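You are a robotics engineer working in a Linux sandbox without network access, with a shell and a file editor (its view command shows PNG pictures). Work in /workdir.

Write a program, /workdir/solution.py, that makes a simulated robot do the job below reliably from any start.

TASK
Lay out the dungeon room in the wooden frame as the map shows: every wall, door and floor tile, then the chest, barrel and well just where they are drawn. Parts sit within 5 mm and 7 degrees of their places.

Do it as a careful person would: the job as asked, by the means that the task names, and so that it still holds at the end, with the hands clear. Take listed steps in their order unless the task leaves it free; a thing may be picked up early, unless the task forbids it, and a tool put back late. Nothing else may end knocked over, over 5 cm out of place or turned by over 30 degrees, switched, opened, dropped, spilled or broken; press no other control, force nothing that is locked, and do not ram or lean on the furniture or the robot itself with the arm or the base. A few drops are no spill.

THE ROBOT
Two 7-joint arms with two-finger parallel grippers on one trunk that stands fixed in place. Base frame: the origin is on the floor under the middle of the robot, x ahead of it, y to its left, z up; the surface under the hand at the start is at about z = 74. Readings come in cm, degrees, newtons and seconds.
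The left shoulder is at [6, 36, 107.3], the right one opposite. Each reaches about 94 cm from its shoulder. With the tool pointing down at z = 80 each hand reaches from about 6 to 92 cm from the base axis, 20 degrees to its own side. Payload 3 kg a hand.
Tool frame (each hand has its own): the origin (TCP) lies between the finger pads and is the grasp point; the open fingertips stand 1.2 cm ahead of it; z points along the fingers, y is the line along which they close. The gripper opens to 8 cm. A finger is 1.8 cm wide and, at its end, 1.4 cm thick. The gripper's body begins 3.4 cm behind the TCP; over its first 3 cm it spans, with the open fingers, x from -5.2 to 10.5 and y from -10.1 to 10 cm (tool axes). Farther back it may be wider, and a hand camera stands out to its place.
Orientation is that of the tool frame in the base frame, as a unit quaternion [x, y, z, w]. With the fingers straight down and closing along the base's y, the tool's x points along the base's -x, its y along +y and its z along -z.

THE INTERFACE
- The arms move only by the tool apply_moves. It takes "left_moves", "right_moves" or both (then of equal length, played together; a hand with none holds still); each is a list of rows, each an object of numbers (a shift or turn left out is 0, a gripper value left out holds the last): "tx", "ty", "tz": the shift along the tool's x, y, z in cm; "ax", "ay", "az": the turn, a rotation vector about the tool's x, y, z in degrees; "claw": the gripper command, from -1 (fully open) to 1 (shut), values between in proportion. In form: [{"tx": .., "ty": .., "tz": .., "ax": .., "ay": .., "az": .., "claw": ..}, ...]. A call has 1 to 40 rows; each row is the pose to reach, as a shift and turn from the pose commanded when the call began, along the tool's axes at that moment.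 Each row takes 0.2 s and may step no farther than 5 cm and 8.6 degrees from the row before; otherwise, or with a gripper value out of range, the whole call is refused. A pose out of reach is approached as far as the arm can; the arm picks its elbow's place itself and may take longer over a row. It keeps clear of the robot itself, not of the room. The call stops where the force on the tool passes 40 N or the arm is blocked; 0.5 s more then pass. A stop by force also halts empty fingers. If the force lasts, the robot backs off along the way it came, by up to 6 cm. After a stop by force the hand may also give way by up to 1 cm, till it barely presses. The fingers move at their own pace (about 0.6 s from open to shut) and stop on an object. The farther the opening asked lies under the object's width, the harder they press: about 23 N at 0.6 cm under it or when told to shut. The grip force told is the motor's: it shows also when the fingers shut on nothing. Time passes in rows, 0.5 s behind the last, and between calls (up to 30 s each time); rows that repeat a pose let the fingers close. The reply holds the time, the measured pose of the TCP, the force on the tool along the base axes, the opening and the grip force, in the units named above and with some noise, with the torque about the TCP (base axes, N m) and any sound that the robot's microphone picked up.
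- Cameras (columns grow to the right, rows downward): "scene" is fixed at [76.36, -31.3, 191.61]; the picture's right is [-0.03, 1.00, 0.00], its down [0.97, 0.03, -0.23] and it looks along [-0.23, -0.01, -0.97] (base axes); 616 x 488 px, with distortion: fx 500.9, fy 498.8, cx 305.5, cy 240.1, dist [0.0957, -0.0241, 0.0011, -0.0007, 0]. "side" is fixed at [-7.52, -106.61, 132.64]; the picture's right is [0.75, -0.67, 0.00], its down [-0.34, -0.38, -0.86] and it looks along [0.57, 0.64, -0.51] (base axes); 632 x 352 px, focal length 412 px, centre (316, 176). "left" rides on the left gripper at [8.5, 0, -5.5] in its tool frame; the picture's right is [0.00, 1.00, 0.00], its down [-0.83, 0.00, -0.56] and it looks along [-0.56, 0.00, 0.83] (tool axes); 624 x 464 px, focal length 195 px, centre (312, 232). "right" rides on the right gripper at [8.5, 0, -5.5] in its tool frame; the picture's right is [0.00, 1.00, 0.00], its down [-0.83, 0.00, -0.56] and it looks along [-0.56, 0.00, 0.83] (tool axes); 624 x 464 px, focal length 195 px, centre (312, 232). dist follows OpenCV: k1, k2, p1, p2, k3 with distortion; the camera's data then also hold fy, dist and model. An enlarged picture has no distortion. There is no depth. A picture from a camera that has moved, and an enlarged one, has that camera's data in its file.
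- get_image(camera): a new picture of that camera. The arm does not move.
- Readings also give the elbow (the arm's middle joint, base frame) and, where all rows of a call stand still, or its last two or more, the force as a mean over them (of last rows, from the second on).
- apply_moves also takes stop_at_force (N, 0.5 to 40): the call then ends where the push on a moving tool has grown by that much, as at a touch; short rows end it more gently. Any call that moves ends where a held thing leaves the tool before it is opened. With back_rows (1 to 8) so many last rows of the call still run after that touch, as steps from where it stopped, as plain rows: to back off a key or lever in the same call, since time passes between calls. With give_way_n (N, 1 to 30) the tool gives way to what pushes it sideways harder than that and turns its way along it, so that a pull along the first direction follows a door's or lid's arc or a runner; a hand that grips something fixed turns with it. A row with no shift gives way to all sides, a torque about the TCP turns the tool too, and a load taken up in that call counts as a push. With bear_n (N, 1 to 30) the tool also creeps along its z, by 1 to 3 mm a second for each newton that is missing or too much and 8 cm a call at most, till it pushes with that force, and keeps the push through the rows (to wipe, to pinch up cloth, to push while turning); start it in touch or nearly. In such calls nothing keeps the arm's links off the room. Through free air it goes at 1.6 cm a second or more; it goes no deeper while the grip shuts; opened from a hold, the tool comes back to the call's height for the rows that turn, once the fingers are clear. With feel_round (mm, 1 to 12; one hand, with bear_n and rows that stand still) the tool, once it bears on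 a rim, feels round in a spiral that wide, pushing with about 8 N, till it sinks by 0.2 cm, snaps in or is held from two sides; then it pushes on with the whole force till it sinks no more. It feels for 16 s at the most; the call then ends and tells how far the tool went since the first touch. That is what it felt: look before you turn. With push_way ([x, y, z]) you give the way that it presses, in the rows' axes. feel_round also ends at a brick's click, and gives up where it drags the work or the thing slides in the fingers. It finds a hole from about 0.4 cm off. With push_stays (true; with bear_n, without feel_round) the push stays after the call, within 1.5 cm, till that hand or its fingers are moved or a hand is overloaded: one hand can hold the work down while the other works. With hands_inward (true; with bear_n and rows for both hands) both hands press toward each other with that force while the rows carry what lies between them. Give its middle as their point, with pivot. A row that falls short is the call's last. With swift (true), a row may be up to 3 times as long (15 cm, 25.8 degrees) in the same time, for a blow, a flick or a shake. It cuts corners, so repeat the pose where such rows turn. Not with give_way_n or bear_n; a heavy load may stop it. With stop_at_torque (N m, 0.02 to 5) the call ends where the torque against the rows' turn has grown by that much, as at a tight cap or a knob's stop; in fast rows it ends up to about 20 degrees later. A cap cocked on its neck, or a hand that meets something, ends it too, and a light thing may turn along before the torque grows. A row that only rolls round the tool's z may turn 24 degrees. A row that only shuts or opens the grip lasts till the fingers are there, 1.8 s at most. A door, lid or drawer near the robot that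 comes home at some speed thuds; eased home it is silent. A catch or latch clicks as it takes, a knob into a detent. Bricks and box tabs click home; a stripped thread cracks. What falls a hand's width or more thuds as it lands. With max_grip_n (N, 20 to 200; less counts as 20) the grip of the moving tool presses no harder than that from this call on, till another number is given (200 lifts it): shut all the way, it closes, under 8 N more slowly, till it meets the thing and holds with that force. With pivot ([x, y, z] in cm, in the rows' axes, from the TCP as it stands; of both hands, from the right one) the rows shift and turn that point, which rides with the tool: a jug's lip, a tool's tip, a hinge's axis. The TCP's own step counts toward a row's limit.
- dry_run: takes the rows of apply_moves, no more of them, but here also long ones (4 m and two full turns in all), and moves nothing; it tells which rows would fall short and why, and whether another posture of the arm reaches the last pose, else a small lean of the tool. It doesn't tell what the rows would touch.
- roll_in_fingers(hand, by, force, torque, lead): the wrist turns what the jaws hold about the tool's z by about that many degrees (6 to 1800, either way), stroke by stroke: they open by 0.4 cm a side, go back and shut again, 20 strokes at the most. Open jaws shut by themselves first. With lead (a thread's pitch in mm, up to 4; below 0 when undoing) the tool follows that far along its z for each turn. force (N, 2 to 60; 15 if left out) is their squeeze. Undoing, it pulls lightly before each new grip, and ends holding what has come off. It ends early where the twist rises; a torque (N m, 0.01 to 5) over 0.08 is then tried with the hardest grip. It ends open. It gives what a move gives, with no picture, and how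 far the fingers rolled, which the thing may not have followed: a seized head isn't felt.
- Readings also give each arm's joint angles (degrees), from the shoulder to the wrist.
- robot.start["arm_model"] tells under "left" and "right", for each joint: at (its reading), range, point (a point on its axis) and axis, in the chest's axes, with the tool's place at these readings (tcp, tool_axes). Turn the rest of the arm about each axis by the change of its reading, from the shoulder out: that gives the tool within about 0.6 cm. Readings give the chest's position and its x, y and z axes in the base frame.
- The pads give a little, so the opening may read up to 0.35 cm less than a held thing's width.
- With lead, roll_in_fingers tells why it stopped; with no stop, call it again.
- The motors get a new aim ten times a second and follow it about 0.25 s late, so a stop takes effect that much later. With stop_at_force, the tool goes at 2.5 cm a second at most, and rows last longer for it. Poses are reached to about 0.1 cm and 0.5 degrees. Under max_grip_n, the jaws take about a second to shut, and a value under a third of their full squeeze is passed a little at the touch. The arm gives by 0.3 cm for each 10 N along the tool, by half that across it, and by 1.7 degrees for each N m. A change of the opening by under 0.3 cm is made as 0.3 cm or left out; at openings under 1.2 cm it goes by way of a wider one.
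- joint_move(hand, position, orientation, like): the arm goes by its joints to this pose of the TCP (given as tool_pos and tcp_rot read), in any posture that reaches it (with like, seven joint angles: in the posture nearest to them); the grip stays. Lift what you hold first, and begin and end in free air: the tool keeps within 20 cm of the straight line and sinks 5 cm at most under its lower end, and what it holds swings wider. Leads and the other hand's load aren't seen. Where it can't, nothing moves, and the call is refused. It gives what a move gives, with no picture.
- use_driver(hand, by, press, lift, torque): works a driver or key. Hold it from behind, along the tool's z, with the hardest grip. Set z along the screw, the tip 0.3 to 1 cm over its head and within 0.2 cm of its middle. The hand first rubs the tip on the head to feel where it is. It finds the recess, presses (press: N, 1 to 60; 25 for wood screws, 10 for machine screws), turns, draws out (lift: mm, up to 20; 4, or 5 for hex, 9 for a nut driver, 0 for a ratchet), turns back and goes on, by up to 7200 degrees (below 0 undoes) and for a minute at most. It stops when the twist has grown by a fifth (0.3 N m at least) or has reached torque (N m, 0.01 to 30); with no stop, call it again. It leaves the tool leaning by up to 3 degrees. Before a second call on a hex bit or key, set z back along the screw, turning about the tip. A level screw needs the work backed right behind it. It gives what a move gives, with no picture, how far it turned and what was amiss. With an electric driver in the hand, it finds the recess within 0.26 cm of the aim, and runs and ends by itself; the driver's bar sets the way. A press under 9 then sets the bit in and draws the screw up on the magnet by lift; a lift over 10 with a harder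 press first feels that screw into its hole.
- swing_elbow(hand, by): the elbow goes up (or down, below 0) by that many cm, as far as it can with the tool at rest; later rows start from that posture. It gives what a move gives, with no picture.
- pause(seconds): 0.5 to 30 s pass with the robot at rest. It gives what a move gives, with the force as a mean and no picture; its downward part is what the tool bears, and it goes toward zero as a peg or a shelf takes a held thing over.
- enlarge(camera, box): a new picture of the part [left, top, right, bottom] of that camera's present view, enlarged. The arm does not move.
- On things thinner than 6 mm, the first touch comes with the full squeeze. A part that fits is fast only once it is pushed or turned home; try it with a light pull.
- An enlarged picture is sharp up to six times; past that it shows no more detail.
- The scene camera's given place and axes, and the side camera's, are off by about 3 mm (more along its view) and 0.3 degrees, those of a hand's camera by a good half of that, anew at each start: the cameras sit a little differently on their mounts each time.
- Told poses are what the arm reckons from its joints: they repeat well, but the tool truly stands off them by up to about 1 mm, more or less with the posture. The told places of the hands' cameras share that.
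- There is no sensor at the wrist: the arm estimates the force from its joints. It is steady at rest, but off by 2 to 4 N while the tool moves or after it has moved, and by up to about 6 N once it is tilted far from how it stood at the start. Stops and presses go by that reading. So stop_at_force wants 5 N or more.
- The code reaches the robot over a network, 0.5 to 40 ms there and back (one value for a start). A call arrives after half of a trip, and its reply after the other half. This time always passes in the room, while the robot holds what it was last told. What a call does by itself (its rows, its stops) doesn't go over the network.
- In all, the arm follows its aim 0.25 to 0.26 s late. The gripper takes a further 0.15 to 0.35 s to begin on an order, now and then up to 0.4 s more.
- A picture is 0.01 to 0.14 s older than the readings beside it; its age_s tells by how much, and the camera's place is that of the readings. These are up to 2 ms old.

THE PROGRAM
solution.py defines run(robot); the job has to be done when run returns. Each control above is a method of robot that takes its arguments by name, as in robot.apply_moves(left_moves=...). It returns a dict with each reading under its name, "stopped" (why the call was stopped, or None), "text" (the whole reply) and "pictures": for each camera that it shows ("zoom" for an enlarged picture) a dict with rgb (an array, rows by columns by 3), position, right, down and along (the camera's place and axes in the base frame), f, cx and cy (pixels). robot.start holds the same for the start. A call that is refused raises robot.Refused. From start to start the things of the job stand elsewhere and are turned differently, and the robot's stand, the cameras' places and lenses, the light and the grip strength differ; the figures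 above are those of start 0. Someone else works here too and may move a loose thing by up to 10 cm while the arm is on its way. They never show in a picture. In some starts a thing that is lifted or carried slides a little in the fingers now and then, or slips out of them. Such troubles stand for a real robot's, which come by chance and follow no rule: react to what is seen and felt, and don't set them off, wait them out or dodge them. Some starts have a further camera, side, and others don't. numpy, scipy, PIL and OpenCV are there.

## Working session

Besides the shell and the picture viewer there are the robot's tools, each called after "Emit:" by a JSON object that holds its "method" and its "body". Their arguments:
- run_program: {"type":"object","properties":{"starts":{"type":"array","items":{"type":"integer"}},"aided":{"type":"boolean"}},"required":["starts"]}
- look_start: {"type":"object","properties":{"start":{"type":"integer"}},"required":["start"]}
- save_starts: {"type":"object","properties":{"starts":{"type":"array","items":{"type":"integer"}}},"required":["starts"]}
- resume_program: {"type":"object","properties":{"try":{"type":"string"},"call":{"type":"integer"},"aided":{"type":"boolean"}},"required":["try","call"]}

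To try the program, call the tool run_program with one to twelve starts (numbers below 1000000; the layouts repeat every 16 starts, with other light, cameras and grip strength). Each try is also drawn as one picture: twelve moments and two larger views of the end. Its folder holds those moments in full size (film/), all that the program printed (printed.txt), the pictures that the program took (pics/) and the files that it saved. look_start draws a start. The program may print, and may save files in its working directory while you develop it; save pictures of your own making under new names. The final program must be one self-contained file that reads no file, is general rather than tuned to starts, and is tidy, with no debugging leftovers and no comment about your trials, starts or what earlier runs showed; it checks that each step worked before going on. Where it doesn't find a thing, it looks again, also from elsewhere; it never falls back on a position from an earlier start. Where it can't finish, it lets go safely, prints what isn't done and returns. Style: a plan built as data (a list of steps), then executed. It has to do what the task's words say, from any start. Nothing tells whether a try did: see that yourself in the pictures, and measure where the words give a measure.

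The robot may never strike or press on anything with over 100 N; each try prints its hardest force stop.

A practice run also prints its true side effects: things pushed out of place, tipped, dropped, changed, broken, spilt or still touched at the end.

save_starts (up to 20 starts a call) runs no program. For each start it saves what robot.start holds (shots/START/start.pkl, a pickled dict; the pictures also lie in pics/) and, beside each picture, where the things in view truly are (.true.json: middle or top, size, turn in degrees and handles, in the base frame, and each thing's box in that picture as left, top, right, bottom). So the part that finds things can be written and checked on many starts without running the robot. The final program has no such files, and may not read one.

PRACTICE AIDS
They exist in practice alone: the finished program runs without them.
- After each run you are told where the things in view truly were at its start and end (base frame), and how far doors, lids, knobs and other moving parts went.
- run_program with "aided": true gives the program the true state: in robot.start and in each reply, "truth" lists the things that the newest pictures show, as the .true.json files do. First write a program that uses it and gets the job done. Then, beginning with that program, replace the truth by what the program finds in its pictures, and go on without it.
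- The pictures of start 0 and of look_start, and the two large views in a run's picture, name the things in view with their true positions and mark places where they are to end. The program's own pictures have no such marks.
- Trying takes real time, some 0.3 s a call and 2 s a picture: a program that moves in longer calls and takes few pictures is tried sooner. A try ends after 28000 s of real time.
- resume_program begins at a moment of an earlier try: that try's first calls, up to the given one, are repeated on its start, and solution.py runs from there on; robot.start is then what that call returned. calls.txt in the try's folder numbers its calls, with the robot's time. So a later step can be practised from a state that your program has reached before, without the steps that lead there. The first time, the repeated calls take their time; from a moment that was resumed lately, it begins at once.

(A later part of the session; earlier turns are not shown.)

```bash
cd /workdir && cat src/a_base.py src/c_arm.py
```

```text
"""Lay out the dungeon room in the wooden frame as the map shows it.

The right hand does the work and its camera does the looking. The program measures the frame,
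reads the map, builds a list of steps from it and executes them, checking each one by sight.
Lengths are in cm, angles in degrees, poses are 4 x 4 matrices in the base frame.
"""

import itertools
from collections import Counter
from contextlib import suppress
from copy import copy
from dataclasses import dataclass, field
from functools import cached_property, lru_cache
from operator import attrgetter, itemgetter

import cv2
import numpy as np
from scipy.ndimage import gaussian_filter1d, grey_closing, maximum_filter1d
from scipy.optimize import least_squares
from scipy.sparse import coo_matrix
from scipy.sparse.csgraph import dijkstra
from scipy.spatial import ConvexHull, KDTree
from scipy.spatial.transform import Rotation


class Trouble(Exception):
    """A step went wrong in a way that a new look and a new attempt may mend."""

    def __init__(self, reason, place=None):
        super().__init__(reason)
        self.place = place      # where things may no longer be as they are thought to be


class Stuck(Exception):
    """The job cannot go on."""


# ---------------------------------------------------------------------------- geometry

UP = np.array([0.0, 0.0, 1.0])
first_item = itemgetter(0)


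def shifted(x=0.0, y=0.0, z=0.0, turn=(0.0, 0.0, 0.0)):
    """A pose from a shift and a rotation vector."""
    pose = np.eye(4)
    pose[:3, :3] = cv2.Rodrigues(np.radians(np.asarray(turn, float)))[0]
    pose[:3, 3] = x, y, z
    return pose


def upright(x=0.0, y=0.0, z=0.0, yaw=0.0):
    return shifted(x, y, z, (0.0, 0.0, yaw))


def raised(pose, height):
    return shifted(z=height) @ pose


def at_height(pose, z):
    return raised(pose, z - pose[2, 3])


def about(point, motion):
    """The motion, made about a point instead of the origin."""
    return shifted(*point) @ motion @ shifted(*np.negative(point))


def inverse(pose):
    back = np.eye(4)
    back[:3, :3] = pose[:3, :3].T
    back[:3, 3] = -pose[:3, 3] @ pose[:3, :3]
    return back


def carried(pose, points):
    return np.asarray(points) @ pose[:3, :3].T + pose[:3, 3]


def turn_of(pose):
    return Rotation.from_matrix(pose[:3, :3]).as_rotvec(degrees=True)


def yaw_of(pose):
    return np.degrees(np.arctan2(pose[1, 0] - pose[0, 1], pose[0, 0] + pose[1, 1]))


def tilt_of(pose):
    return np.degrees(np.arccos(np.clip(pose[2, 2], -1, 1)))


def wrapped(angle, period=360.0):
    return (angle + period / 2) % period - period / 2


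def length(vector):
    return np.linalg.norm(vector, axis=-1)


def unit(vector):
    return vector / (length(vector)[..., None] + 1e-12)


def spaced(low, high, step):
    return np.linspace(low, high, int(np.ceil((high - low) / step - 1e-9)) + 1)


def lattice(*axes):
    return np.stack(np.meshgrid(*axes, indexing="ij"), -1).reshape(-1, len(axes))


def box(xs, ys, zs):
    """A box as its lowest and its highest corner."""
    return np.array([sorted(xs), sorted(ys), sorted(zs)], float).T


def corners(block, bevel=0.0):
    """The vertices of a box whose edges are bevelled."""
    if not bevel:
        return lattice(*block.T)
    insets = [np.outer([1, -1], 1 - axis) * bevel for axis in np.eye(3)]
    return np.vstack([lattice(*(block + inset).T) for inset in insets])


def surface(block, step, faces=1):
    """Points on a box that lie on at least so many of its faces: 2 gives its edges."""
    points = lattice(*(spaced(low, high, step) for low, high in block.T))
    return points[(np.isclose(points, block[0]) | np.isclose(points, block[1])).sum(1) >= faces]


def grown(block, margin):
    return block + np.array([[-margin], [margin]])


def gaps_to_boxes(points, blocks):
    """The distance from each point to the nearest box; negative inside."""
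    beyond = np.maximum(blocks[:, None, 0] - points, points - blocks[:, None, 1])
    return (length(np.maximum(beyond, 0)) + np.minimum(beyond.max(-1), 0)).min(0)


def joined(lists):
    return list(itertools.chain.from_iterable(lists))


def spread_out(places, merits, apart, count):
    """The indices of the best places, no two of them nearer than apart."""
    merits, best = np.array(merits, float), []
    while len(best) < count and merits.max(initial=-np.inf) > -np.inf:
        best.append(merits.argmax())
        merits[length(places - places[best[-1]]) < apart] = -np.inf
    return best


def revolved(profile):
    angles = np.radians(np.arange(0, 360, 15))
    return np.array([(r * np.cos(a), r * np.sin(a), z) for r, z in profile for a in angles])


# ---------------------------------------------------------------------------- the arm

class Arm:
    """Moves one hand to poses in the base frame."""

    SPAN = (22.0, 71.7)                 # how near to the shoulder and how far the wrist can be
    UPPER_ARM, FOREARM, FOREARM_KINK = 32.7, 39.3, 12.1
    WRIST_BACK, WRIST_ASIDE, MOST_BACKBEND = 20.7, 8.8, 24.0
    ROLL_MIDDLE, ROLL_RANGE = 45.0, 158.0
    EASY_POSTURE = [0, -15, 0, 140, 0, 55, 0]

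    def __init__(self, robot, hand):
        self.robot, self.hand = robot, hand
        chest = np.array(robot.start["chest position"])
        self.shoulder = chest + robot.start["arm_model"][hand]["point"][1]
        self.home = hand_pose(self.around(45, 0, TABLE_ABOUT + 30))
        self.offset = np.zeros(3)       # from the tool's told place to where its camera puts it
        self.note(robot.start)

    def note(self, reply):
        self.pose = np.eye(4)
        self.pose[:3, :3] = Rotation.from_quat(reply[self.hand + "_tcp_rot"]).as_matrix()
        self.pose[:3, 3] = reply[self.hand + "_tool_pos"] + self.offset
        self.opening = reply[self.hand + "_opening"]
        self.elbow = reply[self.hand + "_elbow"]
        self.joints = reply[self.hand + "_joint angles"]
        self.dropped = "left the tool" in (reply.get("stopped") or "")
        return reply.get("stopped")

    def agree_with(self, pose):
        self.offset += pose[:3, 3] - self.pose[:3, 3]
        self.pose = pose

    def bearing(self, place):
        return np.degrees(np.arctan2(place[1] - self.shoulder[1], place[0] - self.shoulder[0]))

    def around(self, radius, bearing, z):
        """The point at this distance and bearing from the shoulder."""
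        return carried(upright(*self.shoulder[:2], z, bearing), (radius, 0.0, 0.0))

    def roll(self, pose):
        """About how far the last joint is wound from the middle of its range."""
        x, y, _ = (self.shoulder - pose[:3, 3]) @ pose[:3, :3]
        return wrapped(np.degrees(np.arctan2(y, x)) - self.ROLL_MIDDLE)

    def yaw(self, pose):
        """The hand's yaw, counted the way that the last joint can wind to it."""
        about_there = self.bearing(pose[:3, 3]) + self.ROLL_MIDDLE + self.roll(pose)
        return about_there + wrapped(yaw_of(pose @ FINGERS_DOWN) - about_there)

    def angles(self, pose):
        """The hand's lean as a level rotation vector, and its yaw."""
        yaw = self.yaw(pose)
        return np.r_[turn_of(pose @ FINGERS_DOWN @ upright(yaw=-yaw))[:2], yaw]

    def wrist(self, pose):
        back = carried(pose, (0.0, 0.0, -self.WRIST_BACK))
        inward = self.shoulder - back
        return back + self.WRIST_ASIDE * unit(inward - pose[:3, 2] * (inward @ pose[:3, 2]))

    def backbend(self, pose, reach):
        """How far the hand bends up from the forearm, with the wrist there and the elbow high."""
        span = length(reach)
        cosine = (span ** 2 + self.FOREARM ** 2 - self.UPPER_ARM ** 2) / (2 * span * self.FOREARM)
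        pitch = np.arcsin(reach[2] / span) - np.arccos(min(cosine, 1)) - np.radians(self.FOREARM_KINK)
        over_forearm = np.r_[-np.sin(pitch) * unit(reach[:2]), np.cos(pitch)]
        return np.degrees(np.arcsin(over_forearm @ pose[:3, 2]))

    def leeway(self, pose):
        """Roughly how many cm the pose lies within the arm's reach."""
        reach = self.wrist(pose) - self.shoulder
        turn = min(self.ROLL_RANGE - abs(self.roll(pose)), self.MOST_BACKBEND - self.backbend(pose, reach))
        return min(length(reach) - self.SPAN[0], self.SPAN[1] - length(reach), turn / 5)

    def between(self, start, goal, parts):
        """The poses at these parts of the straight way from start to goal."""
        first, last = (np.r_[pose[:3, 3], self.angles(pose)] for pose in (start, goal))
        return [shifted(x, y, z, (lean_x, lean_y, 0.0)) @ upright(yaw=yaw) @ FINGERS_DOWN
                for x, y, z, lean_x, lean_y, yaw in first + np.outer(parts, last - first)]

    def path(self, start, goals, step=4.5, turn=7.8):
        """The poses on the straight ways from goal to goal, at most so far apart."""
        poses = []
        for start, goal in zip([start, *goals], goals):
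            steps = max(length(goal[:3, 3] - start[:3, 3]) / step,
                        length(self.angles(goal) - self.angles(start)) / turn, 1)
            poses += self.between(start, goal, spaced(0, 1, 1 / steps)[1:])
        return poses

    def rows(self, poses, opening=None):
        rows, turn = [], np.zeros(3)
        for pose in poses:
            step = inverse(self.pose) @ pose
            either_way = turn_of(step) - np.outer((0, 360), unit(turn_of(step)))
            turn = either_way[length(either_way - turn).argmin()]
            rows.append(dict(zip(("tx", "ty", "tz", "ax", "ay", "az"), np.r_[step[:3, 3], turn].tolist())))
            if opening is not None:
                rows[-1]["claw"] = float(np.clip(1 - 2 * opening / WIDE_OPEN, -1, 1))
        return {self.hand + "_moves": rows}

    def reaches(self, *goals):
        """Whether the robot itself expects to get through these poses."""
        poses = self.path(self.pose, goals, 9, 15)
        return "short" not in self.robot.dry_run(**self.rows(poses))["text"]

    def move(self, *goals, opening=None, step=4.5, **options):
        """Go through the goals. Returns why it stopped early, or None."""
        poses = self.path(self.pose, goals, step) + [goals[-1]]
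        for first in range(0, len(poses), 40):
            batch = poses[first:first + 40]
            stopped = self.note(self.robot.apply_moves(**self.rows(batch, opening), **options))
            miss = inverse(batch[-1]) @ self.pose
            if stopped:
                return stopped
            if length(miss[:3, 3]) > 0.5 or length(turn_of(miss)) > 2.5:
                return "the hand fell short"
        return None

    def grip(self, opening):
        return self.note(self.robot.apply_moves(**self.rows([self.pose], opening)))

    def square_elbow(self):
        """Bring the elbow back over the arm's line if it has wandered to one side."""
        across = unit(np.cross(self.wrist(self.pose) - self.shoulder, UP))
        if abs((self.elbow - self.shoulder) @ across) > 7.0:
            self.note(self.robot.swing_elbow(hand=self.hand, by=15))

    @property
    def wound(self):
        """Whether the joints that roll the upper arm or the forearm have wound up."""
        return abs(self.joints[2]) > 80 or abs(self.joints[4]) > 110

    def unwind(self):
        turn = Rotation.from_matrix(self.home[:3, :3]).as_quat()
        self.note(self.robot.joint_move(hand=self.hand, position=self.home[:3, 3].tolist(),
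                                        orientation=turn.tolist(), like=self.EASY_POSTURE))
```

Emit:
{"method": "run_program", "body": {"starts": [90,91,92,93,94,95,96,97,98,99]}}

```text
start 90: the program ran to its end; ended at 834 s after 465 calls; force stops 0; side effects: none; picture: runs/032_start90/film.png
truly, at the start (base frame, cm): flagstone tile middle [45.3, -5.8, 74.4], turned -98.0 degrees; iron grate tile middle [39.9, -23.9, 74.4], turned -8.0 degrees; flagstone tile middle [30.7, -31.6, 74.4], turned 16.0 degrees; flagstone tile middle [45.4, -70.8, 74.4], turned 50.0 degrees; straight wall tile middle [36.4, -10.2, 76.9], turned -167.0 degrees; double door corner tile middle [38.5, -55.8, 76.9], turned -107.0 degrees; blind corner tile middle [55.1, -16.5, 76.9], turned -107.0 degrees; straight wall tile middle [58.1, -63.7, 76.9], turned -146.0 degrees; straight wall tile middle [74.9, -7.8, 76.9], turned 175.0 degrees; door wall tile middle [48.7, -57.5, 76.9], turned -130.0 degrees; straight wall tile middle [64.7, -21.0, 76.9], turned -15.0 degrees; straight wall tile middle [67.5, -54.0, 76.9], turned -82.0 degrees; straight wall tile middle [59.2, -6.0, 76.9], turned 115.0 degrees; blind corner tile middle [64.0, -83.9, 76.9], turned 76.0 degrees; door wall tile middle [42.3, 6.3, 76.9], turned 176.0 degrees; blind corner tile middle [59.1, -73.4, 76.9], turned -132.0 degrees
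truly, at the end (base frame, cm): flagstone tile middle [63.9, -34.5, 75.3], turned -90.0 degrees; iron grate tile middle [63.9, -39.6, 75.3], turned 0.0 degrees; flagstone tile middle [58.8, -39.6, 75.3], turned -90.0 degrees; flagstone tile middle [58.8, -34.5, 75.3], turned 90.0 degrees; straight wall tile middle [53.6, -39.6, 77.8], turned 89.0 degrees; double door corner tile middle [68.9, -29.3, 77.8], turned -90.0 degrees; blind corner tile middle [53.6, -44.7, 77.8], turned 90.0 degrees; straight wall tile middle [58.7, -44.7, 77.8], turned 180.0 degrees; straight wall tile middle [58.7, -29.4, 77.8], turned 0.0 degrees; door wall tile middle [63.8, -44.7, 77.8], turned 180.0 degrees; straight wall tile middle [69.0, -34.5, 77.8], turned -90.0 degrees; straight wall tile middle [68.9, -39.6, 77.8], turned -90.0 degrees; straight wall tile middle [63.8, -29.4, 77.8], turned 0.0 degrees; blind corner tile middle [53.6, -29.4, 77.8], turned 0.0 degrees; door wall tile middle [53.6, -34.5, 77.8], turned 90.0 degrees; blind corner tile middle [68.8, -44.7, 77.8], turned 180.0 degrees
the flagstone at (-2.5, -2.5): the flagstone slipped out of the fingers
keeping the well in reach: the well was dragged, as it could not be taken where it lay
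The room is laid out.

start 91: the program ran to its end; ended at 773 s after 431 calls; force stops 0; side effects: none; picture: runs/032_start91/film.png
truly, at the start (base frame, cm): flagstone tile middle [52.8, -20.4, 74.4], turned 84.0 degrees; iron grate tile middle [45.2, -70.6, 74.4], turned -105.0 degrees; flagstone tile middle [42.5, -34.7, 74.4], turned -174.0 degrees; flagstone tile middle [63.3, -81.7, 74.4], turned -12.0 degrees; straight wall tile middle [57.6, -8.6, 76.9], turned -125.0 degrees; double door corner tile middle [38.1, -44.2, 76.9], turned -14.0 degrees; blind corner tile middle [41.3, -4.0, 76.9], turned -152.0 degrees; straight wall tile middle [49.2, -61.4, 76.9], turned -101.0 degrees; straight wall tile middle [44.1, -21.8, 76.9], turned 164.0 degrees; door wall tile middle [60.5, -61.0, 76.9], turned 22.0 degrees; straight wall tile middle [73.6, -17.4, 76.9], turned 11.0 degrees; straight wall tile middle [59.2, -52.9, 76.9], turned 109.0 degrees; straight wall tile middle [82.5, -7.1, 76.9], turned 82.0 degrees; blind corner tile middle [72.7, -63.6, 76.9], turned -33.0 degrees; door wall tile middle [63.1, -0.5, 76.9], turned -79.0 degrees; blind corner tile middle [71.9, -75.2, 76.9], turned 123.0 degrees
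truly, at the end (base frame, cm): flagstone tile middle [63.8, -34.5, 75.3], turned 90.0 degrees; iron grate tile middle [63.8, -39.6, 75.3], turned -90.0 degrees; flagstone tile middle [58.7, -34.5, 75.3], turned -89.0 degrees; flagstone tile middle [58.7, -39.6, 75.3], turned 0.0 degrees; straight wall tile middle [63.7, -29.4, 77.8], turned 0.0 degrees; double door corner tile middle [68.8, -29.4, 77.8], turned -90.0 degrees; blind corner tile middle [53.6, -29.3, 77.8], turned 0.0 degrees; straight wall tile middle [58.7, -44.7, 77.8], turned -180.0 degrees; straight wall tile middle [58.7, -29.4, 77.8], turned 0.0 degrees; door wall tile middle [63.8, -44.7, 77.8], turned -180.0 degrees; straight wall tile middle [68.9, -34.5, 77.8], turned -90.0 degrees; straight wall tile middle [68.9, -39.5, 77.8], turned -90.0 degrees; straight wall tile middle [53.6, -39.5, 77.8], turned 90.0 degrees; blind corner tile middle [68.9, -44.6, 77.8], turned -180.0 degrees; door wall tile middle [53.5, -34.4, 77.8], turned 90.0 degrees; blind corner tile middle [53.6, -44.5, 77.8], turned 90.0 degrees
the wall at (7.6, 2.5): the wall is not where it was seen
The room is laid out.

start 92: the program ran to its end; ended at 766 s after 461 calls; force stops 0; side effects: none; picture: runs/032_start92/film.png
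truly, at the start (base frame, cm): flagstone tile middle [78.9, -9.4, 74.4], turned -51.0 degrees; iron grate tile middle [69.1, -61.5, 74.4], turned 99.0 degrees; flagstone tile middle [52.1, -11.9, 74.4], turned -137.0 degrees; flagstone tile middle [40.6, -76.7, 74.4], turned 49.0 degrees; straight wall tile middle [67.4, 5.4, 76.9], turned 9.0 degrees; double door corner tile middle [35.4, -62.7, 76.9], turned -155.0 degrees; blind corner tile middle [54.0, -1.0, 76.9], turned 46.0 degrees; straight wall tile middle [54.9, -59.1, 76.9], turned -147.0 degrees; straight wall tile middle [41.2, -21.0, 76.9], turned -26.0 degrees; door wall tile middle [59.1, -82.0, 76.9], turned 10.0 degrees; straight wall tile middle [65.8, -19.4, 76.9], turned 79.0 degrees; straight wall tile middle [35.2, -49.7, 76.9], turned -75.0 degrees; straight wall tile middle [86.9, 2.0, 76.9], turned -142.0 degrees; blind corner tile middle [55.0, -70.8, 76.9], turned 149.0 degrees; door wall tile middle [39.8, -5.2, 76.9], turned -129.0 degrees; blind corner tile middle [75.6, -72.5, 76.9], turned 74.0 degrees
truly, at the end (base frame, cm): flagstone tile middle [58.7, -39.6, 75.3], turned -1.0 degrees; iron grate tile middle [63.8, -39.6, 75.3], turned 89.0 degrees; flagstone tile middle [63.9, -34.5, 75.3], turned 179.0 degrees; flagstone tile middle [58.8, -34.5, 75.3], turned 89.0 degrees; straight wall tile middle [58.7, -29.3, 77.8], turned 0.0 degrees; double door corner tile middle [68.8, -29.4, 77.8], turned -90.0 degrees; blind corner tile middle [53.6, -29.4, 77.8], turned 0.0 degrees; straight wall tile middle [69.0, -39.5, 77.8], turned -90.0 degrees; straight wall tile middle [63.8, -29.4, 77.8], turned 0.0 degrees; door wall tile middle [53.6, -34.5, 77.8], turned 90.0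 degrees; straight wall tile middle [69.0, -34.4, 77.8], turned -90.0 degrees; straight wall tile middle [58.7, -44.8, 77.8], turned -180.0 degrees; straight wall tile middle [53.6, -39.6, 77.8], turned 90.0 degrees; blind corner tile middle [68.9, -44.6, 77.8], turned -180.0 degrees; door wall tile middle [63.8, -44.7, 77.8], turned -180.0 degrees; blind corner tile middle [53.6, -44.7, 77.8], turned 90.0 degrees
the wall at (2.5, 7.6): the wall slipped out of the fingers
the corner at (-7.6, -7.6): the corner slipped out of the fingers
The room is laid out.

start 93: the program ran to its end; ended at 715 s after 411 calls; force stops 0; side effects: none; picture: runs/032_start93/film.png
truly, at the start (base frame, cm): flagstone tile middle [73.1, -21.0, 74.4], turned -82.0 degrees; iron grate tile middle [33.3, -44.3, 74.4], turned -4.0 degrees; flagstone tile middle [37.1, -11.7, 74.4], turned -80.0 degrees; flagstone tile middle [73.1, -58.0, 74.4], turned -7.0 degrees; straight wall tile middle [73.1, -8.6, 76.9], turned -11.0 degrees; double door corner tile middle [46.1, -69.4, 76.9], turned -172.0 degrees; blind corner tile middle [78.9, -0.5, 76.9], turned -26.0 degrees; straight wall tile middle [64.4, -74.5, 76.9], turned 107.0 degrees; straight wall tile middle [51.3, -14.4, 76.9], turned 174.0 degrees; door wall tile middle [85.1, -70.9, 76.9], turned -145.0 degrees; straight wall tile middle [38.5, -25.6, 76.9], turned 127.0 degrees; straight wall tile middle [44.5, -46.3, 76.9], turned 103.0 degrees; straight wall tile middle [61.3, -7.9, 76.9], turned -164.0 degrees; blind corner tile middle [56.2, -59.3, 76.9], turned -167.0 degrees; door wall tile middle [56.8, 8.6, 76.9], turned 91.0 degrees; blind corner tile middle [64.5, -60.8, 76.9],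 turned 12.0 degrees
truly, at the end (base frame, cm): flagstone tile middle [58.7, -34.5, 75.3], turned -90.0 degrees; iron grate tile middle [63.8, -39.7, 75.3], turned -90.0 degrees; flagstone tile middle [63.8, -34.6, 75.3], turned -90.0 degrees; flagstone tile middle [58.7, -39.7, 75.3], turned -90.0 degrees; straight wall tile middle [68.9, -34.5, 77.8], turned -90.0 degrees; double door corner tile middle [68.8, -29.4, 77.8], turned -90.0 degrees; blind corner tile middle [53.6, -29.4, 77.8], turned 0.0 degrees; straight wall tile middle [53.6, -39.6, 77.8], turned 90.0 degrees; straight wall tile middle [58.7, -44.8, 77.8], turned 180.0 degrees; door wall tile middle [53.6, -34.5, 77.8], turned 90.0 degrees; straight wall tile middle [58.7, -29.3, 77.8], turned 0.0 degrees; straight wall tile middle [68.9, -39.6, 77.8], turned -90.0 degrees; straight wall tile middle [63.8, -29.4, 77.8], turned 0.0 degrees; blind corner tile middle [68.9, -44.7, 77.8], turned -180.0 degrees; door wall tile middle [63.8, -44.8, 77.8], turned 180.0 degrees; blind corner tile middle [53.6, -44.7, 77.8], turned 90.0 degrees
The room is laid out.

start 94: the program ran to its end; ended at 1325 s after 1002 calls; force stops 0; side effects: none; picture: runs/032_start94/film.png
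truly, at the start (base frame, cm): flagstone tile middle [37.3, -39.0, 74.4], turned -141.0 degrees; iron grate tile middle [43.7, -53.2, 74.4], turned -37.0 degrees; flagstone tile middle [67.1, -12.5, 74.4], turned 166.0 degrees; flagstone tile middle [54.1, -49.1, 74.4], turned 29.0 degrees; straight wall tile middle [74.0, 4.4, 76.9], turned -155.0 degrees; double door corner tile middle [65.2, -49.0, 76.9], turned -158.0 degrees; blind corner tile middle [80.6, 13.2, 76.9], turned -132.0 degrees; straight wall tile middle [42.7, -67.1, 76.9], turned -70.0 degrees; straight wall tile middle [44.7, -11.2, 76.9], turned 46.0 degrees; door wall tile middle [56.3, -70.4, 76.9], turned 103.0 degrees; straight wall tile middle [55.0, -17.1, 76.9], turned 90.0 degrees; straight wall tile middle [75.5, -59.7, 76.9], turned -65.0 degrees; straight wall tile middle [61.6, 7.0, 76.9], turned -176.0 degrees; blind corner tile middle [61.3, -57.9, 76.9], turned 69.0 degrees; door wall tile middle [52.4, 2.3, 76.9], turned -137.0 degrees; blind corner tile middle [76.4, -68.4, 76.9], turned -32.0 degrees
truly, at the end (base frame, cm): flagstone tile middle [58.7, -34.6, 75.3], turned 179.0 degrees; iron grate tile middle [63.8, -34.7, 75.3], turned -1.0 degrees; flagstone tile middle [63.8, -29.6, 75.3], turned 180.0 degrees; flagstone tile middle [58.7, -29.5, 75.3], turned 90.0 degrees; straight wall tile middle [58.7, -24.4, 77.8], turned 1.0 degrees; double door corner tile middle [64.7, -3.5, 76.5], turned -39.0 degrees; blind corner tile middle [80.6, 13.2, 76.9], turned -132.0 degrees; straight wall tile middle [58.7, -39.8, 77.8], turned 180.0 degrees; straight wall tile middle [63.8, -24.4, 77.8], turned 1.0 degrees; door wall tile middle [63.7, -39.8, 77.8], turned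 180.0 degrees; straight wall tile middle [68.9, -34.5, 77.8], turned -90.0 degrees; straight wall tile middle [53.6, -34.6, 77.8], turned 89.0 degrees; straight wall tile middle [68.9, -29.4, 77.8], turned -90.0 degrees; blind corner tile middle [68.8, -39.6, 77.8], turned -180.0 degrees; door wall tile middle [53.6, -29.5, 77.8], turned 90.0 degrees; blind corner tile middle [76.4, -68.4, 76.9], turned -32.0 degrees
the wall at (7.6, 2.5): the wall slipped out of the fingers
the wall at (-7.6, -2.5): something by the wall has moved
the door corner at (7.6, 7.6): the door corner slipped out of the fingers
picking up what fell: the door corner is let go on its edge or side
picking up what fell: the door corner was not between the fingers
picking up what fell: the door corner was not between the fingers
picking up what fell: the door corner was not between the fingers
picking up what fell: the door corner was not between the fingers
picking up what fell: the door corner was not between the fingers
picking up what fell: the door corner was not between the fingers
picking up what fell: the door corner was not between the fingers
picking up what fell: the door corner was not between the fingers
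picking up what fell: the door corner was not between the fingers
picking up what fell: the door corner was not between the fingers
picking up what fell: the door corner was not between the fingers
picking up what fell: the door corner was not between the fingers
recovering: the hand fell short
picking up what fell: the door corner was not between the fingers
picking up what fell: the door corner was not between the fingers
picking up what fell: the door corner was not between the fingers
Stopped: picking up what fell failed too often. Not done: picking up what fell; the door corner at (7.6, 7.6); the corner at (-7.6, -7.6); the corner at (-7.6, 7.6); checking the walls; the chest at (2.6, 2.6); the barrel at (-2.6, 2.6); the well at (-2.6, -2.6); checking the room

start 95: the program ran to its end; ended at 836 s after 473 calls; force stops 0; side effects: none; picture: runs/032_start95/film.png
truly, at the start (base frame, cm): flagstone tile middle [45.2, -24.0, 74.4], turned 84.0 degrees; iron grate tile middle [62.2, -53.7, 74.4], turned 55.0 degrees; flagstone tile middle [53.7, 5.3, 74.4], turned -95.0 degrees; flagstone tile middle [78.5, -62.7, 74.4], turned 19.0 degrees; straight wall tile middle [59.3, -15.9, 76.9], turned -7.0 degrees; double door corner tile middle [68.7, -62.4, 76.9], turned -151.0 degrees; blind corner tile middle [32.8, -21.1, 76.9], turned -56.0 degrees; straight wall tile middle [34.8, -80.5, 76.9], turned -123.0 degrees; straight wall tile middle [75.0, -4.2, 76.9], turned -8.0 degrees; door wall tile middle [55.3, -76.3, 76.9], turned -65.0 degrees; straight wall tile middle [68.2, -13.9, 76.9], turned -103.0 degrees; straight wall tile middle [72.3, -53.3, 76.9], turned -47.0 degrees; straight wall tile middle [64.1, -2.2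, 76.9], turned 60.0 degrees; blind corner tile middle [53.4, -59.8, 76.9], turned -165.0 degrees; door wall tile middle [37.8, -12.5, 76.9], turned 70.0 degrees; blind corner tile middle [65.0, -81.9, 76.9], turned -88.0 degrees
truly, at the end (base frame, cm): flagstone tile middle [63.8, -34.6, 75.3], turned 90.0 degrees; iron grate tile middle [63.8, -39.7, 75.3], turned 0.0 degrees; flagstone tile middle [58.7, -34.6, 75.3], turned -90.0 degrees; flagstone tile middle [58.7, -39.6, 75.3], turned 90.0 degrees; straight wall tile middle [58.7, -44.8, 77.8], turned 179.0 degrees; double door corner tile middle [68.9, -29.5, 77.8], turned -90.0 degrees; blind corner tile middle [53.5, -44.7, 77.8], turned 90.0 degrees; straight wall tile middle [53.6, -39.6, 77.8], turned 90.0 degrees; straight wall tile middle [58.7, -29.4, 77.8], turned 0.0 degrees; door wall tile middle [63.7, -44.8, 77.8], turned 179.0 degrees; straight wall tile middle [68.9, -34.6, 77.8], turned -90.0 degrees; straight wall tile middle [68.9, -39.7, 77.8], turned -90.0 degrees; straight wall tile middle [63.8, -29.5, 77.8], turned 0.0 degrees; blind corner tile middle [68.9, -44.7, 77.8], turned -180.0 degrees; door wall tile middle [53.6, -34.6, 77.8], turned 90.0 degrees; blind corner tile middle [53.6, -29.5, 77.8], turned 0.0 degrees
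keeping the barrel in reach: the barrel was dragged, as it could not be taken where it lay
picking up what fell: the barrel is let go on its edge or side
The room is laid out.

start 96: the program ran to its end; ended at 891 s after 545 calls; force stops 0; side effects: none; picture: runs/032_start96/film.png
truly, at the start (base frame, cm): flagstone tile middle [62.7, -14.4, 74.4], turned 11.0 degrees; iron grate tile middle [40.9, -48.1, 74.4], turned 131.0 degrees; flagstone tile middle [51.7, -17.5, 74.4], turned -11.0 degrees; flagstone tile middle [76.3, -63.0, 74.4], turned 100.0 degrees; straight wall tile middle [63.5, -5.9, 76.9], turned -167.0 degrees; double door corner tile middle [50.8, -55.4, 76.9], turned 133.0 degrees; blind corner tile middle [38.4, -10.8, 76.9], turned -160.0 degrees; straight wall tile middle [41.7, -37.6, 76.9], turned -90.0 degrees; straight wall tile middle [47.6, 9.8, 76.9], turned -176.0 degrees; door wall tile middle [52.1, -70.4, 76.9], turned 39.0 degrees; straight wall tile middle [41.2, -25.0, 76.9], turned -88.0 degrees; straight wall tile middle [34.4, -73.1, 76.9], turned -121.0 degrees; straight wall tile middle [59.0, 11.0, 76.9], turned 130.0 degrees; blind corner tile middle [66.3, -54.9, 76.9], turned 29.0 degrees; door wall tile middle [76.6, 1.7, 76.9], turned 119.0 degrees; blind corner tile middle [30.6, -44.7, 76.9], turned -159.0 degrees
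truly, at the end (base frame, cm): flagstone tile middle [58.7, -39.6, 75.3], turned 0.0 degrees; iron grate tile middle [63.8, -39.6, 75.3], turned -90.0 degrees; flagstone tile middle [63.8, -34.5, 75.3], turned 1.0 degrees; flagstone tile middle [58.7, -34.5, 75.3], turned 90.0 degrees; straight wall tile middle [58.6, -44.7, 77.8], turned 180.0 degrees; double door corner tile middle [68.8, -29.5, 77.8], turned -89.0 degrees; blind corner tile middle [53.6, -44.6, 77.8], turned 90.0 degrees; straight wall tile middle [68.9, -39.7, 77.8], turned -89.0 degrees; straight wall tile middle [58.6, -29.3, 77.8], turned 1.0 degrees; door wall tile middle [63.7, -44.7, 77.8], turned -180.0 degrees; straight wall tile middle [68.9, -34.6, 77.8], turned -89.0 degrees; straight wall tile middle [53.5, -39.5, 77.8], turned 90.0 degrees; straight wall tile middle [63.7, -29.4, 77.8], turned 1.0 degrees; blind corner tile middle [68.8, -44.8, 77.8], turned -179.0 degrees; door wall tile middle [53.6, -34.4, 77.8], turned 90.0 degrees; blind corner tile middle [53.5, -29.3, 77.8], turned 0.0 degrees
finding the pieces: the hand fell short
the grate at (2.5, -2.5): the grate slipped out of the fingers
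the door at (2.5, -7.6): something by the door has moved
the door at (-7.6, 2.5): the door is not where it was seen
The room is laid out.

start 97: the program ran to its end; ended at 678 s after 387 calls; force stops 0; side effects: none; picture: runs/032_start97/film.png
truly, at the start (base frame, cm): flagstone tile middle [46.6, -6.3, 74.4], turned -153.0 degrees; iron grate tile middle [61.6, -61.0, 74.4], turned -155.0 degrees; flagstone tile middle [65.4, -2.5, 74.4], turned -115.0 degrees; flagstone tile middle [51.3, -55.4, 74.4], turned 145.0 degrees; straight wall tile middle [40.8, -27.4, 76.9], turned 59.0 degrees; double door corner tile middle [52.6, -81.2, 76.9], turned -170.0 degrees; blind corner tile middle [57.7, -16.1, 76.9], turned 86.0 degrees; straight wall tile middle [65.6, -77.9, 76.9], turned 146.0 degrees; straight wall tile middle [41.4, -16.5, 76.9], turned 167.0 degrees; door wall tile middle [41.4, -70.4, 76.9], turned -157.0 degrees; straight wall tile middle [70.4, -18.6, 76.9], turned -163.0 degrees; straight wall tile middle [45.1, -38.3, 76.9], turned 83.0 degrees; straight wall tile middle [77.2, 3.4, 76.9], turned -66.0 degrees; blind corner tile middle [74.8, -83.3, 76.9], turned -36.0 degrees; door wall tile middle [37.2, -5.5, 76.9], turned 143.0 degrees; blind corner tile middle [76.6, -70.2, 76.9], turned -118.0 degrees
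truly, at the end (base frame, cm): flagstone tile middle [63.8, -39.7, 75.3], turned -180.0 degrees; iron grate tile middle [68.9, -39.7, 75.3], turned 180.0 degrees; flagstone tile middle [63.7, -34.5, 75.3], turned -91.0 degrees; flagstone tile middle [68.8, -34.6, 75.3], turned 180.0 degrees; straight wall tile middle [68.7, -29.4, 77.8], turned 0.0 degrees; double door corner tile middle [73.8, -29.4, 77.8], turned -90.0 degrees; blind corner tile middle [73.8, -44.8, 77.8], turned -180.0 degrees; straight wall tile middle [63.7, -44.8, 77.8], turned -180.0 degrees; straight wall tile middle [63.6, -29.4, 77.8], turned 0.0 degrees; door wall tile middle [68.8, -44.8, 77.8], turned -180.0 degrees; straight wall tile middle [74.0, -39.6, 77.8], turned -90.0 degrees; straight wall tile middle [73.9, -34.5, 77.8], turned -90.0 degrees; straight wall tile middle [58.6, -39.6, 77.8], turned 90.0 degrees; blind corner tile middle [58.5, -29.4, 77.8], turned 0.0 degrees; door wall tile middle [58.5, -34.5, 77.8], turned 90.0 degrees; blind corner tile middle [58.6, -44.7, 77.8], turned 90.0 degrees
The room is laid out.

start 98: the program ran to its end; ended at 633 s after 396 calls; force stops 0; side effects: none; picture: runs/032_start98/film.png
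truly, at the start (base frame, cm): flagstone tile middle [36.4, -18.1, 74.4], turned -144.0 degrees; iron grate tile middle [39.7, -32.6, 74.4], turned -113.0 degrees; flagstone tile middle [55.1, 8.2, 74.4], turned 21.0 degrees; flagstone tile middle [74.5, -79.7, 74.4], turned -24.0 degrees; straight wall tile middle [63.6, 5.8, 76.9], turned -131.0 degrees; double door corner tile middle [54.3, -75.6, 76.9], turned 84.0 degrees; blind corner tile middle [70.3, -19.5, 76.9], turned -2.0 degrees; straight wall tile middle [38.5, -74.9, 76.9], turned -57.0 degrees; straight wall tile middle [47.3, -7.6, 76.9], turned -174.0 degrees; door wall tile middle [51.6, -87.1, 76.9], turned 12.0 degrees; straight wall tile middle [58.9, -17.0, 76.9], turned 59.0 degrees; straight wall tile middle [66.2, -67.7, 76.9], turned 162.0 degrees; straight wall tile middle [82.4, -0.3, 76.9], turned -25.0 degrees; blind corner tile middle [42.5, -57.0, 76.9], turned 9.0 degrees; door wall tile middle [47.7, 4.6, 76.9], turned 179.0 degrees; blind corner tile middle [56.1, -58.7, 76.9], turned -32.0 degrees
truly, at the end (base frame, cm): flagstone tile middle [63.7, -34.6, 75.3], turned -179.0 degrees; iron grate tile middle [63.8, -39.7, 75.3], turned -90.0 degrees; flagstone tile middle [58.5, -34.4, 75.3], turned -1.0 degrees; flagstone tile middle [58.7, -39.6, 75.3], turned 90.0 degrees; straight wall tile middle [63.8, -29.4, 77.8], turned 0.0 degrees; double door corner tile middle [54.3, -75.6, 76.9], turned 84.0 degrees; blind corner tile middle [70.3, -19.5, 76.9], turned -2.0 degrees; straight wall tile middle [58.7, -29.3, 77.8], turned -1.0 degrees; straight wall tile middle [68.8, -34.5, 77.8], turned -89.0 degrees; door wall tile middle [36.8, -76.4, 76.9], turned 0.0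 degrees; straight wall tile middle [68.9, -39.7, 77.8], turned -90.0 degrees; straight wall tile middle [58.7, -44.8, 77.8], turned 180.0 degrees; straight wall tile middle [53.6, -39.5, 77.8], turned 90.0 degrees; blind corner tile middle [40.5, -49.3, 76.9], turned 2.0 degrees; door wall tile middle [63.9, -44.8, 77.8], turned 180.0 degrees; blind corner tile middle [56.1, -58.7, 76.9], turned -32.0 degrees
the grate at (2.5, -2.5): something by the grate has moved
the door at (-7.6, 2.5): there is no free way for the hand
the door at (-7.6, 2.5): there is no free way for the hand
the door at (-7.6, 2.5): there is no free way for the hand
the door at (-7.6, 2.5): there is no free way for the hand
the door at (-7.6, 2.5): there is no free way for the hand
the door at (-7.6, 2.5): there is no free way for the hand
the door at (-7.6, 2.5): there is no free way for the hand
the door at (-7.6, 2.5): there is no free way for the hand
the door at (-7.6, 2.5): there is no free way for the hand
the door at (-7.6, 2.5): there is no free way for the hand
Stopped: the door at (-7.6, 2.5) failed too often. Not done: the door at (-7.6, 2.5); the corner at (7.6, -7.6); the door corner at (7.6, 7.6); the corner at (-7.6, -7.6); the corner at (-7.6, 7.6); checking the walls; the chest at (2.6, 2.6); the barrel at (-2.6, 2.6); the well at (-2.6, -2.6); checking the room

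start 99: the program ran to its end; ended at 898 s after 544 calls; force stops 0; side effects: none; picture: runs/032_start99/film.png
truly, at the start (base frame, cm): flagstone tile middle [76.7, -5.3, 74.4], turned -90.0 degrees; iron grate tile middle [61.6, -72.0, 74.4], turned -114.0 degrees; flagstone tile middle [39.9, 2.3, 74.4], turned -132.0 degrees; flagstone tile middle [45.3, -37.0, 74.4], turned 26.0 degrees; straight wall tile middle [68.2, 2.5, 76.9], turned -140.0 degrees; double door corner tile middle [84.3, -72.1, 76.9], turned 2.0 degrees; blind corner tile middle [57.9, -9.7, 76.9], turned -95.0 degrees; straight wall tile middle [46.7, -51.5, 76.9], turned -142.0 degrees; straight wall tile middle [53.7, 10.3, 76.9], turned -90.0 degrees; door wall tile middle [62.2, -53.0, 76.9], turned 37.0 degrees; straight wall tile middle [49.7, -6.1, 76.9], turned -90.0 degrees; straight wall tile middle [72.3, -56.8, 76.9], turned 4.0 degrees; straight wall tile middle [43.2, -16.4, 76.9], turned -100.0 degrees; blind corner tile middle [47.1, -73.9, 76.9], turned -59.0 degrees; door wall tile middle [73.7, -16.1, 76.9], turned 36.0 degrees; blind corner tile middle [53.1, -62.0, 76.9], turned -50.0 degrees
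truly, at the end (base frame, cm): flagstone tile middle [58.7, -34.6, 75.3], turned -179.0 degrees; iron grate tile middle [63.8, -34.5, 75.3], turned -89.0 degrees; flagstone tile middle [58.7, -29.5, 75.3], turned -89.0 degrees; flagstone tile middle [63.8, -29.4, 75.3], turned 1.0 degrees; straight wall tile middle [58.7, -24.3, 77.8], turned 0.0 degrees; double door corner tile middle [68.9, -24.4, 77.8], turned -90.0 degrees; blind corner tile middle [53.6, -39.7, 77.8], turned 90.0 degrees; straight wall tile middle [68.9, -34.6, 77.8], turned -90.0 degrees; straight wall tile middle [53.5, -34.6, 77.8], turned 90.0 degrees; door wall tile middle [63.8, -39.6, 77.8], turned -180.0 degrees; straight wall tile middle [58.7, -39.7, 77.8], turned -180.0 degrees; straight wall tile middle [63.7, -24.2, 77.8], turned 0.0 degrees; straight wall tile middle [68.9, -29.5, 77.8], turned -90.0 degrees; blind corner tile middle [53.4, -24.4, 77.8], turned 0.0 degrees; door wall tile middle [53.6, -29.5, 77.8], turned 90.0 degrees; blind corner tile middle [68.9, -39.7, 77.8], turned 180.0 degrees
the grate at (2.5, -2.5): the grate slipped out of the fingers
the grate at (2.5, -2.5): the grate slipped out of the fingers
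the barrel at (-2.6, 2.6): the barrel slipped out of the fingers
The room is laid out.
```

```bash
cd /workdir && rm -f runs/032_*/pics/*zoom*_nothing; cat src/i_moves.py
```

```text
# ---------------------------------------------------------------------------- choosing moves

HEADROOM = 1.3              # between what travels and what it passes
MOST_TILT = 62              # of a hand that holds a piece
DRAG = 8.0                  # how far a finger draws a piece that cannot be taken
BLOCKER_COST = 6.0          # of setting a piece aside, against the costs of grasps and ways


@dataclass
class Way:
    """The poses through which a piece is brought down; it is let go at the last."""
    poses: list
    cost: float = 0.0
    outward: np.ndarray = None  # for a way into the frame: away from the tiles that it meets,
    level: float = None         # and the height at which the piece comes to rest

    @property
    def precise(self):
        """Whether it needs a hand that points down and holds the piece squarely."""
        return self.outward is not None

    def hands(self, grasp_pose):
        return [pose @ grasp_pose for pose in self.poses]


@dataclass
class Move:
    piece: Body
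    grasp: Grasp
    way: Way
    blockers: list


@dataclass
class Drag:
    """The shut fingers press on a piece in this pose, and draw it by this shift."""
    piece: Body
    hand: np.ndarray
    shift: np.ndarray
    blockers: list


def hand_tilt(pose):
    return 180 - tilt_of(pose)


def hands(poses, opening):
    return [Body(hand_form(round(opening, 1)), pose) for pose in poses]


class Planner:
    """Finds grasps and routes that are in reach and touch nothing."""

    def __init__(self, scene, arm):
        self.scene, self.arm = scene, arm
        self.setbacks = Counter()       # how often an approach to a piece has led to trouble

    def backed_off(self, hand):
        """The pose from which the hand looks at a piece before it comes straight in."""
        rise = max(self.scene.table + WALL_TOP + HEADROOM + 1.8 - hand[2, 3], 3.0)
        return hand @ shifted(z=-min(rise / -hand[2, 2], 10.0))

    def blockers_of_taking(self, piece, grasp, in_sight):
        hand = piece.pose @ grasp.before
        if hands([hand], grasp.opening)[0].touches(piece, 0.15):
            return None
        poses = self.arm.path(hand, [self.backed_off(hand)], 3.0) + [hand, raised(hand, 2.5)]
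        return self.scene.blockers(hands(poses, grasp.opening) + [Body(SIGHT, hand)] * in_sight, ignore=piece)

    def blockers_of_putting(self, piece, grasp_pose, width, way, margin=0.0):
        poses = way.hands(grasp_pose)
        if min(map(self.arm.leeway, poses)) < 5 * margin:
            return None
        poses.append(raised(poses[-1], 2.0))
        return self.scene.blockers(hands(poses, width + 2 * PLAY), margin, piece)

    def allows(self, hold, way):
        """Whether the hand, as it really holds the piece, can go down the way."""
        return self.blockers_of_putting(hold.piece, hold.hand, hold.grasp.width, way, -0.25) == []

    def strain(self, hand, most_tilt):
        """How awkward a pose is for the arm; infinite if it will not do."""
        if hand_tilt(hand) > most_tilt or (leeway := self.arm.leeway(hand)) < 0:
            return np.inf
        return hand_tilt(hand) / 10 + max(1 - leeway / 5, 0)

    def best_move(self, pieces, ways, grasps=None):
        """The easiest way to bring one of the pieces down one of the ways, or None."""
        if not ways:
            return None
        most_tilt = 24 if ways[0].precise else MOST_TILT
        takings = [(length(piece.place - ways[0].poses[-1][:3, 3]) / 25 + grasp.cost
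                    + self.strain(piece.pose @ grasp.before, most_tilt)
                    + 2 * max(self.setbacks[piece, grasp.approach] - 1, 0), piece, grasp)
                   for piece in pieces for grasp in (piece.form.grasps if grasps is None else grasps)
                   if grasp.square or not ways[0].precise]
        best, least = None, np.inf
        for cost, piece, grasp in sorted(takings, key=first_item):
            if cost >= least:
                break
            hand = piece.pose @ grasp.before
            before = self.blockers_of_taking(piece, grasp, ways[0].precise)
            if before is None:
                continue
            puttings = [(cost + way.cost + self.strain(end, most_tilt)
                         + abs(self.arm.yaw(end) - self.arm.yaw(hand)) / 400, way)
                        for way in ways for end in way.hands(grasp.pose)[-1:]]
            for total, way in sorted(puttings, key=first_item):
                if total + BLOCKER_COST * len(before) >= least:
                    break
                after = self.blockers_of_putting(piece, grasp.pose, grasp.width, way)
                blockers = list(dict.fromkeys(before + (after or [])))
                total += BLOCKER_COST * len(blockers)
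                if after is not None and total < least:
                    if not self.arm.reaches(self.backed_off(hand), hand):
                        break
                    best, least = Move(piece, grasp, way, blockers), total
        return best

    def ways_aside(self, piece, landing=np.eye(4)):
        """Ways to put the piece on a free spot of the mat, upright or as the landing has it."""
        period = piece.form.period or 60 if tilt_of(landing) < 1 else 360
        return [Way([upright(*spot + rise * UP, yaw) @ landing for rise in (HEADROOM + 0.5, 0.0)],
                    rank / 2)
                for rank, spot in enumerate(self.scene.free_spots(piece, self.arm))
                for yaw in range(0, period, 30)]

    def grasps_between(self, piece, landing):
        """Grasps that suit a piece both as it lies and as it is to land, whichever way up that is."""
        form, poses = piece.form, [raised(landing, self.scene.table), piece.pose]
        terrain, grasps = Terrain(self.scene.fixed, self.scene.table, wider=0.25), []
        for (axis, zone), side, angle in itertools.product(form.zones, (-1, 1), np.arange(0, 360, 7.5)):
            closing, across = side * np.eye(3)[axis], np.eye(3)[axis - 1]
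            turn = shifted(turn=angle * closing)
            turn[:3, :3] = turn[:3, :3] @ np.column_stack([across, closing, np.cross(across, closing)])
            if max(hand_tilt(pose @ turn) for pose in poses) > MOST_TILT:
                continue
            width = np.ptp(zone[:, axis])
            tips = lattice(*([span.mean()] if index == axis else spaced(span[0] - 1.2, span[1] + 1.2, 0.2)
                             for index, span in enumerate(zone.T)))
            pads = tips[:, None] + carried(turn, PAD)
            area = ((pads > zone[0]) & (pads < zone[1])).all(-1).sum(1) * PAD_STEP ** 2
            cost = 3 * np.maximum(1.6 - area, 0) + 0.3 * length(tips - 1.5 * turn[:3, 2] - form.middle)
            fit = area >= (0.3 if form.period else 0.7)     # a round thing is squeezed out
            hand = carried(turn @ shifted(z=-TIP), hand_form(round(width + 2 * PLAY, 1)).edges)
            for pose in poses:
                points = hand @ pose[:3, :3].T
                low = points[points[:, 2] < WALL_TOP + 0.5]
                fit[fit] = terrain.room_under(carried(pose, tips[fit])[:, None] + low) > 0.2
            grasps += [Grasp(shifted(*tips[index]) @ turn @ shifted(z=-TIP), width, cost[index])
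                       for index in spread_out(tips, np.where(fit, -cost, -np.inf), 0.9, 8)]
        return grasps

    def move_aside(self, piece):
        """The easiest move of the piece to a free spot, as near to upright as can be; or None."""
        is_round = not piece.form.period
        if is_round and abs(piece.pose[2, 2]) > 0.99:       # the fingers fit best along the walls
            x, y, _ = self.scene.frame.pose[:3, 0] @ piece.pose[:3, :3]
            piece.pose = piece.pose @ upright(yaw=np.degrees(np.arctan2(y, x)))
        if tilt_of(piece.pose) < 5 and (move := self.best_move([piece], self.ways_aside(piece))):
            return move
        for landing in landings(piece):
            grasps = self.grasps_between(piece, landing)
            if is_round:                                    # the shutting fingers turn it into line
                grasps = [Grasp(about(piece.form.middle, shifted(turn=twist * piece.pose[2, :3])) @ grasp.pose,
                                grasp.width, grasp.cost + abs(twist) / 3)
                          for grasp in grasps for twist in (0, -6, 6, -12, 12, -18, 18)]
            if grasps and (move := self.best_move([piece], self.ways_aside(piece, landing), grasps)):
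                return move
        return None

    def drag(self, piece):
        """The easiest way to draw a piece that cannot be taken into the open, or None."""
        def gain(shift):
            end = (top + shift)[None]
            room = min(body.gap_to(end) for body in (scene.frame, scene.board))
            from_walls = min((body.gap_to(end + 3 * UP) for body in scene.laid), default=5)
            return min(room, 12) + min(from_walls, 5) + min(arm.leeway(hand_pose(end[0])), 5)

        def in_the_way(body, shift):
            return scene.blockers([Body(body.form, shifted(*shift * part + 0.6 * UP) @ body.pose)
                                   for part in (0.25, 0.5, 0.75, 1.0)], -0.1, piece)

        def touching(yaw, lean, skew):
            hand = hand_pose((0, 0, 0), yaw, lean) @ shifted(turn=(skew, 0, 0))
            tips = carried(hand, np.vstack([corners(pad) for pad in finger_boxes(0)[:2]]))
            return shifted(*top - tips[tips[:, 2] < tips[:, 2].min() + 0.2].mean(0)) @ hand

        scene, arm = self.scene, self.arm
        points = carried(piece.pose, piece.form.faces[0])
        over = points[length((points - piece.bounds.mean(0))[:, :2]) < 0.7]
        top = np.r_[piece.bounds.mean(0)[:2], over[:, 2].max(initial=piece.middle[2])]
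        shifts = sorted((far * upright(yaw=yaw)[:3, 0] for far in (DRAG, DRAG / 2) for yaw in range(0, 360, 30)),
                        key=gain, reverse=True)
        shifts = [(shift, met) for shift in shifts if (met := in_the_way(piece, shift)) is not None][:3]
        poses = itertools.starmap(touching, lattice(spaced(0, 355, 5), spaced(-60, 60, 7.5), spaced(-24, 24, 8)))
        best, least = None, np.inf if shifts else 0
        for cost, hand in sorted(((self.strain(hand, 65), hand) for hand in poses), key=first_item):
            if cost >= least:
                break
            way_in = hands([raised(hand, 0.3)] + arm.path(hand, [self.backed_off(hand)], 2.0), 0)
            before = scene.blockers(way_in, ignore=piece)
            if before is None or min(body.gap_to(points) for body in way_in) < 0.1:
                continue
            for rank, (shift, met) in enumerate(shifts):
                after = in_the_way(way_in[0], shift)
                blockers = list(dict.fromkeys(before + met + (after or [])))
                total = cost + rank + BLOCKER_COST * len(blockers)
                if after is not None and total < least and arm.reaches(self.backed_off(hand), hand):
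                    best, least = Drag(piece, hand, shift, blockers), total
        return best

    def is_free(self, pose, margin):
        return self.arm.leeway(pose) > 0 and self.scene.blockers(hands([pose], WIDE_OPEN), margin) == []

    def route(self, goal, opening, load=None):
        """The poses that lead to the goal, or None. A load goes low, and around tall things."""
        arm, scene, start = self.arm, self.scene, self.arm.pose
        terrain = Terrain(scene.bodies, scene.table + (0.0 if load else WALL_TOP))
        points, middle = hand_form(round(opening, 1)).shell, np.zeros(3)
        if load:
            held = inverse(start) @ load.pose
            points = np.vstack([points, carried(held, load.form.shell)])
            middle = carried(held, load.form.bounds.mean(0))
        bottom, end = min(((carried(pose, points)[:, 2].min(), pose) for pose in (start, goal)),
                          key=first_item)
        line = terrain.track([carried(start, middle), carried(goal, middle)], bottom - HEADROOM,
                             end[2, 3] + 3.4 - bottom, arm)
        along = np.r_[0, np.cumsum(length(np.diff(line, axis=0)) + 1e-6)]
        steps = max(along[-1] / (2.2 if load else 4.0), length(arm.angles(goal) - arm.angles(start)) / 7.5)
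        parts = spaced(0, 1, 1 / max(steps, 1))
        places = np.column_stack([np.interp(parts * along[-1], along, axis) for axis in line.T])
        poses = [shifted(*place - carried(pose, middle)[:2]) @ pose
                 for place, pose in zip(places, arm.between(start, goal, parts))]
        heights = np.array([pose[2, 3] for pose in poses])
        needed = heights + [HEADROOM - terrain.room_under(carried(pose, points)) for pose in poses]
        heights = np.maximum(heights, grey_closing(maximum_filter1d(needed, 3), 4, mode="nearest"))
        poses = [at_height(pose, z) for pose, z in zip(poses, heights)]
        if min(map(arm.leeway, poses)) < min(arm.leeway(start), arm.leeway(goal), 0) - 1.0:
            return None
        return [poses[0], *poses, poses[-1], goal]


def landings(piece):
    """How a piece may be put on the mat, the best first: upright, on its side if it is upside down,
    tipped so that it falls into one of these, or as it lies now."""
    def tipped(rest):
        body, turns = Body(piece.form, rest), [rest]
        for angle, (x, y) in itertools.product((15, 30, 45), ((1, 0), (-1, 0), (0, 1), (0, -1))):
            to_edge = ((body.edges - body.middle) @ (x, y, 0)).max()
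            if angle < np.degrees(np.arctan2(to_edge, body.middle[2])) - 13:
                turns.append(shifted(turn=(-angle * y, angle * x, 0)) @ rest)
        return turns

    rests, turns = piece.form.rests, tipped(np.eye(4))
    if tilt_of(piece.pose) > 110:
        turns += sorted(joined(tipped(rest) for rest in rests if abs(tilt_of(rest) - 90) < 1),
                        key=lambda turn: round(abs(tilt_of(turn) - 90)))
    if tilt_of(piece.pose) > 45:
        turns.append(max(rests, key=lambda rest: rest[2, :3] @ piece.pose[2, :3]))
    bodies = [Body(piece.form, turn) for turn in turns]
    return [shifted(*-body.middle[:2], -body.bottom) @ body.pose for body in bodies]
```

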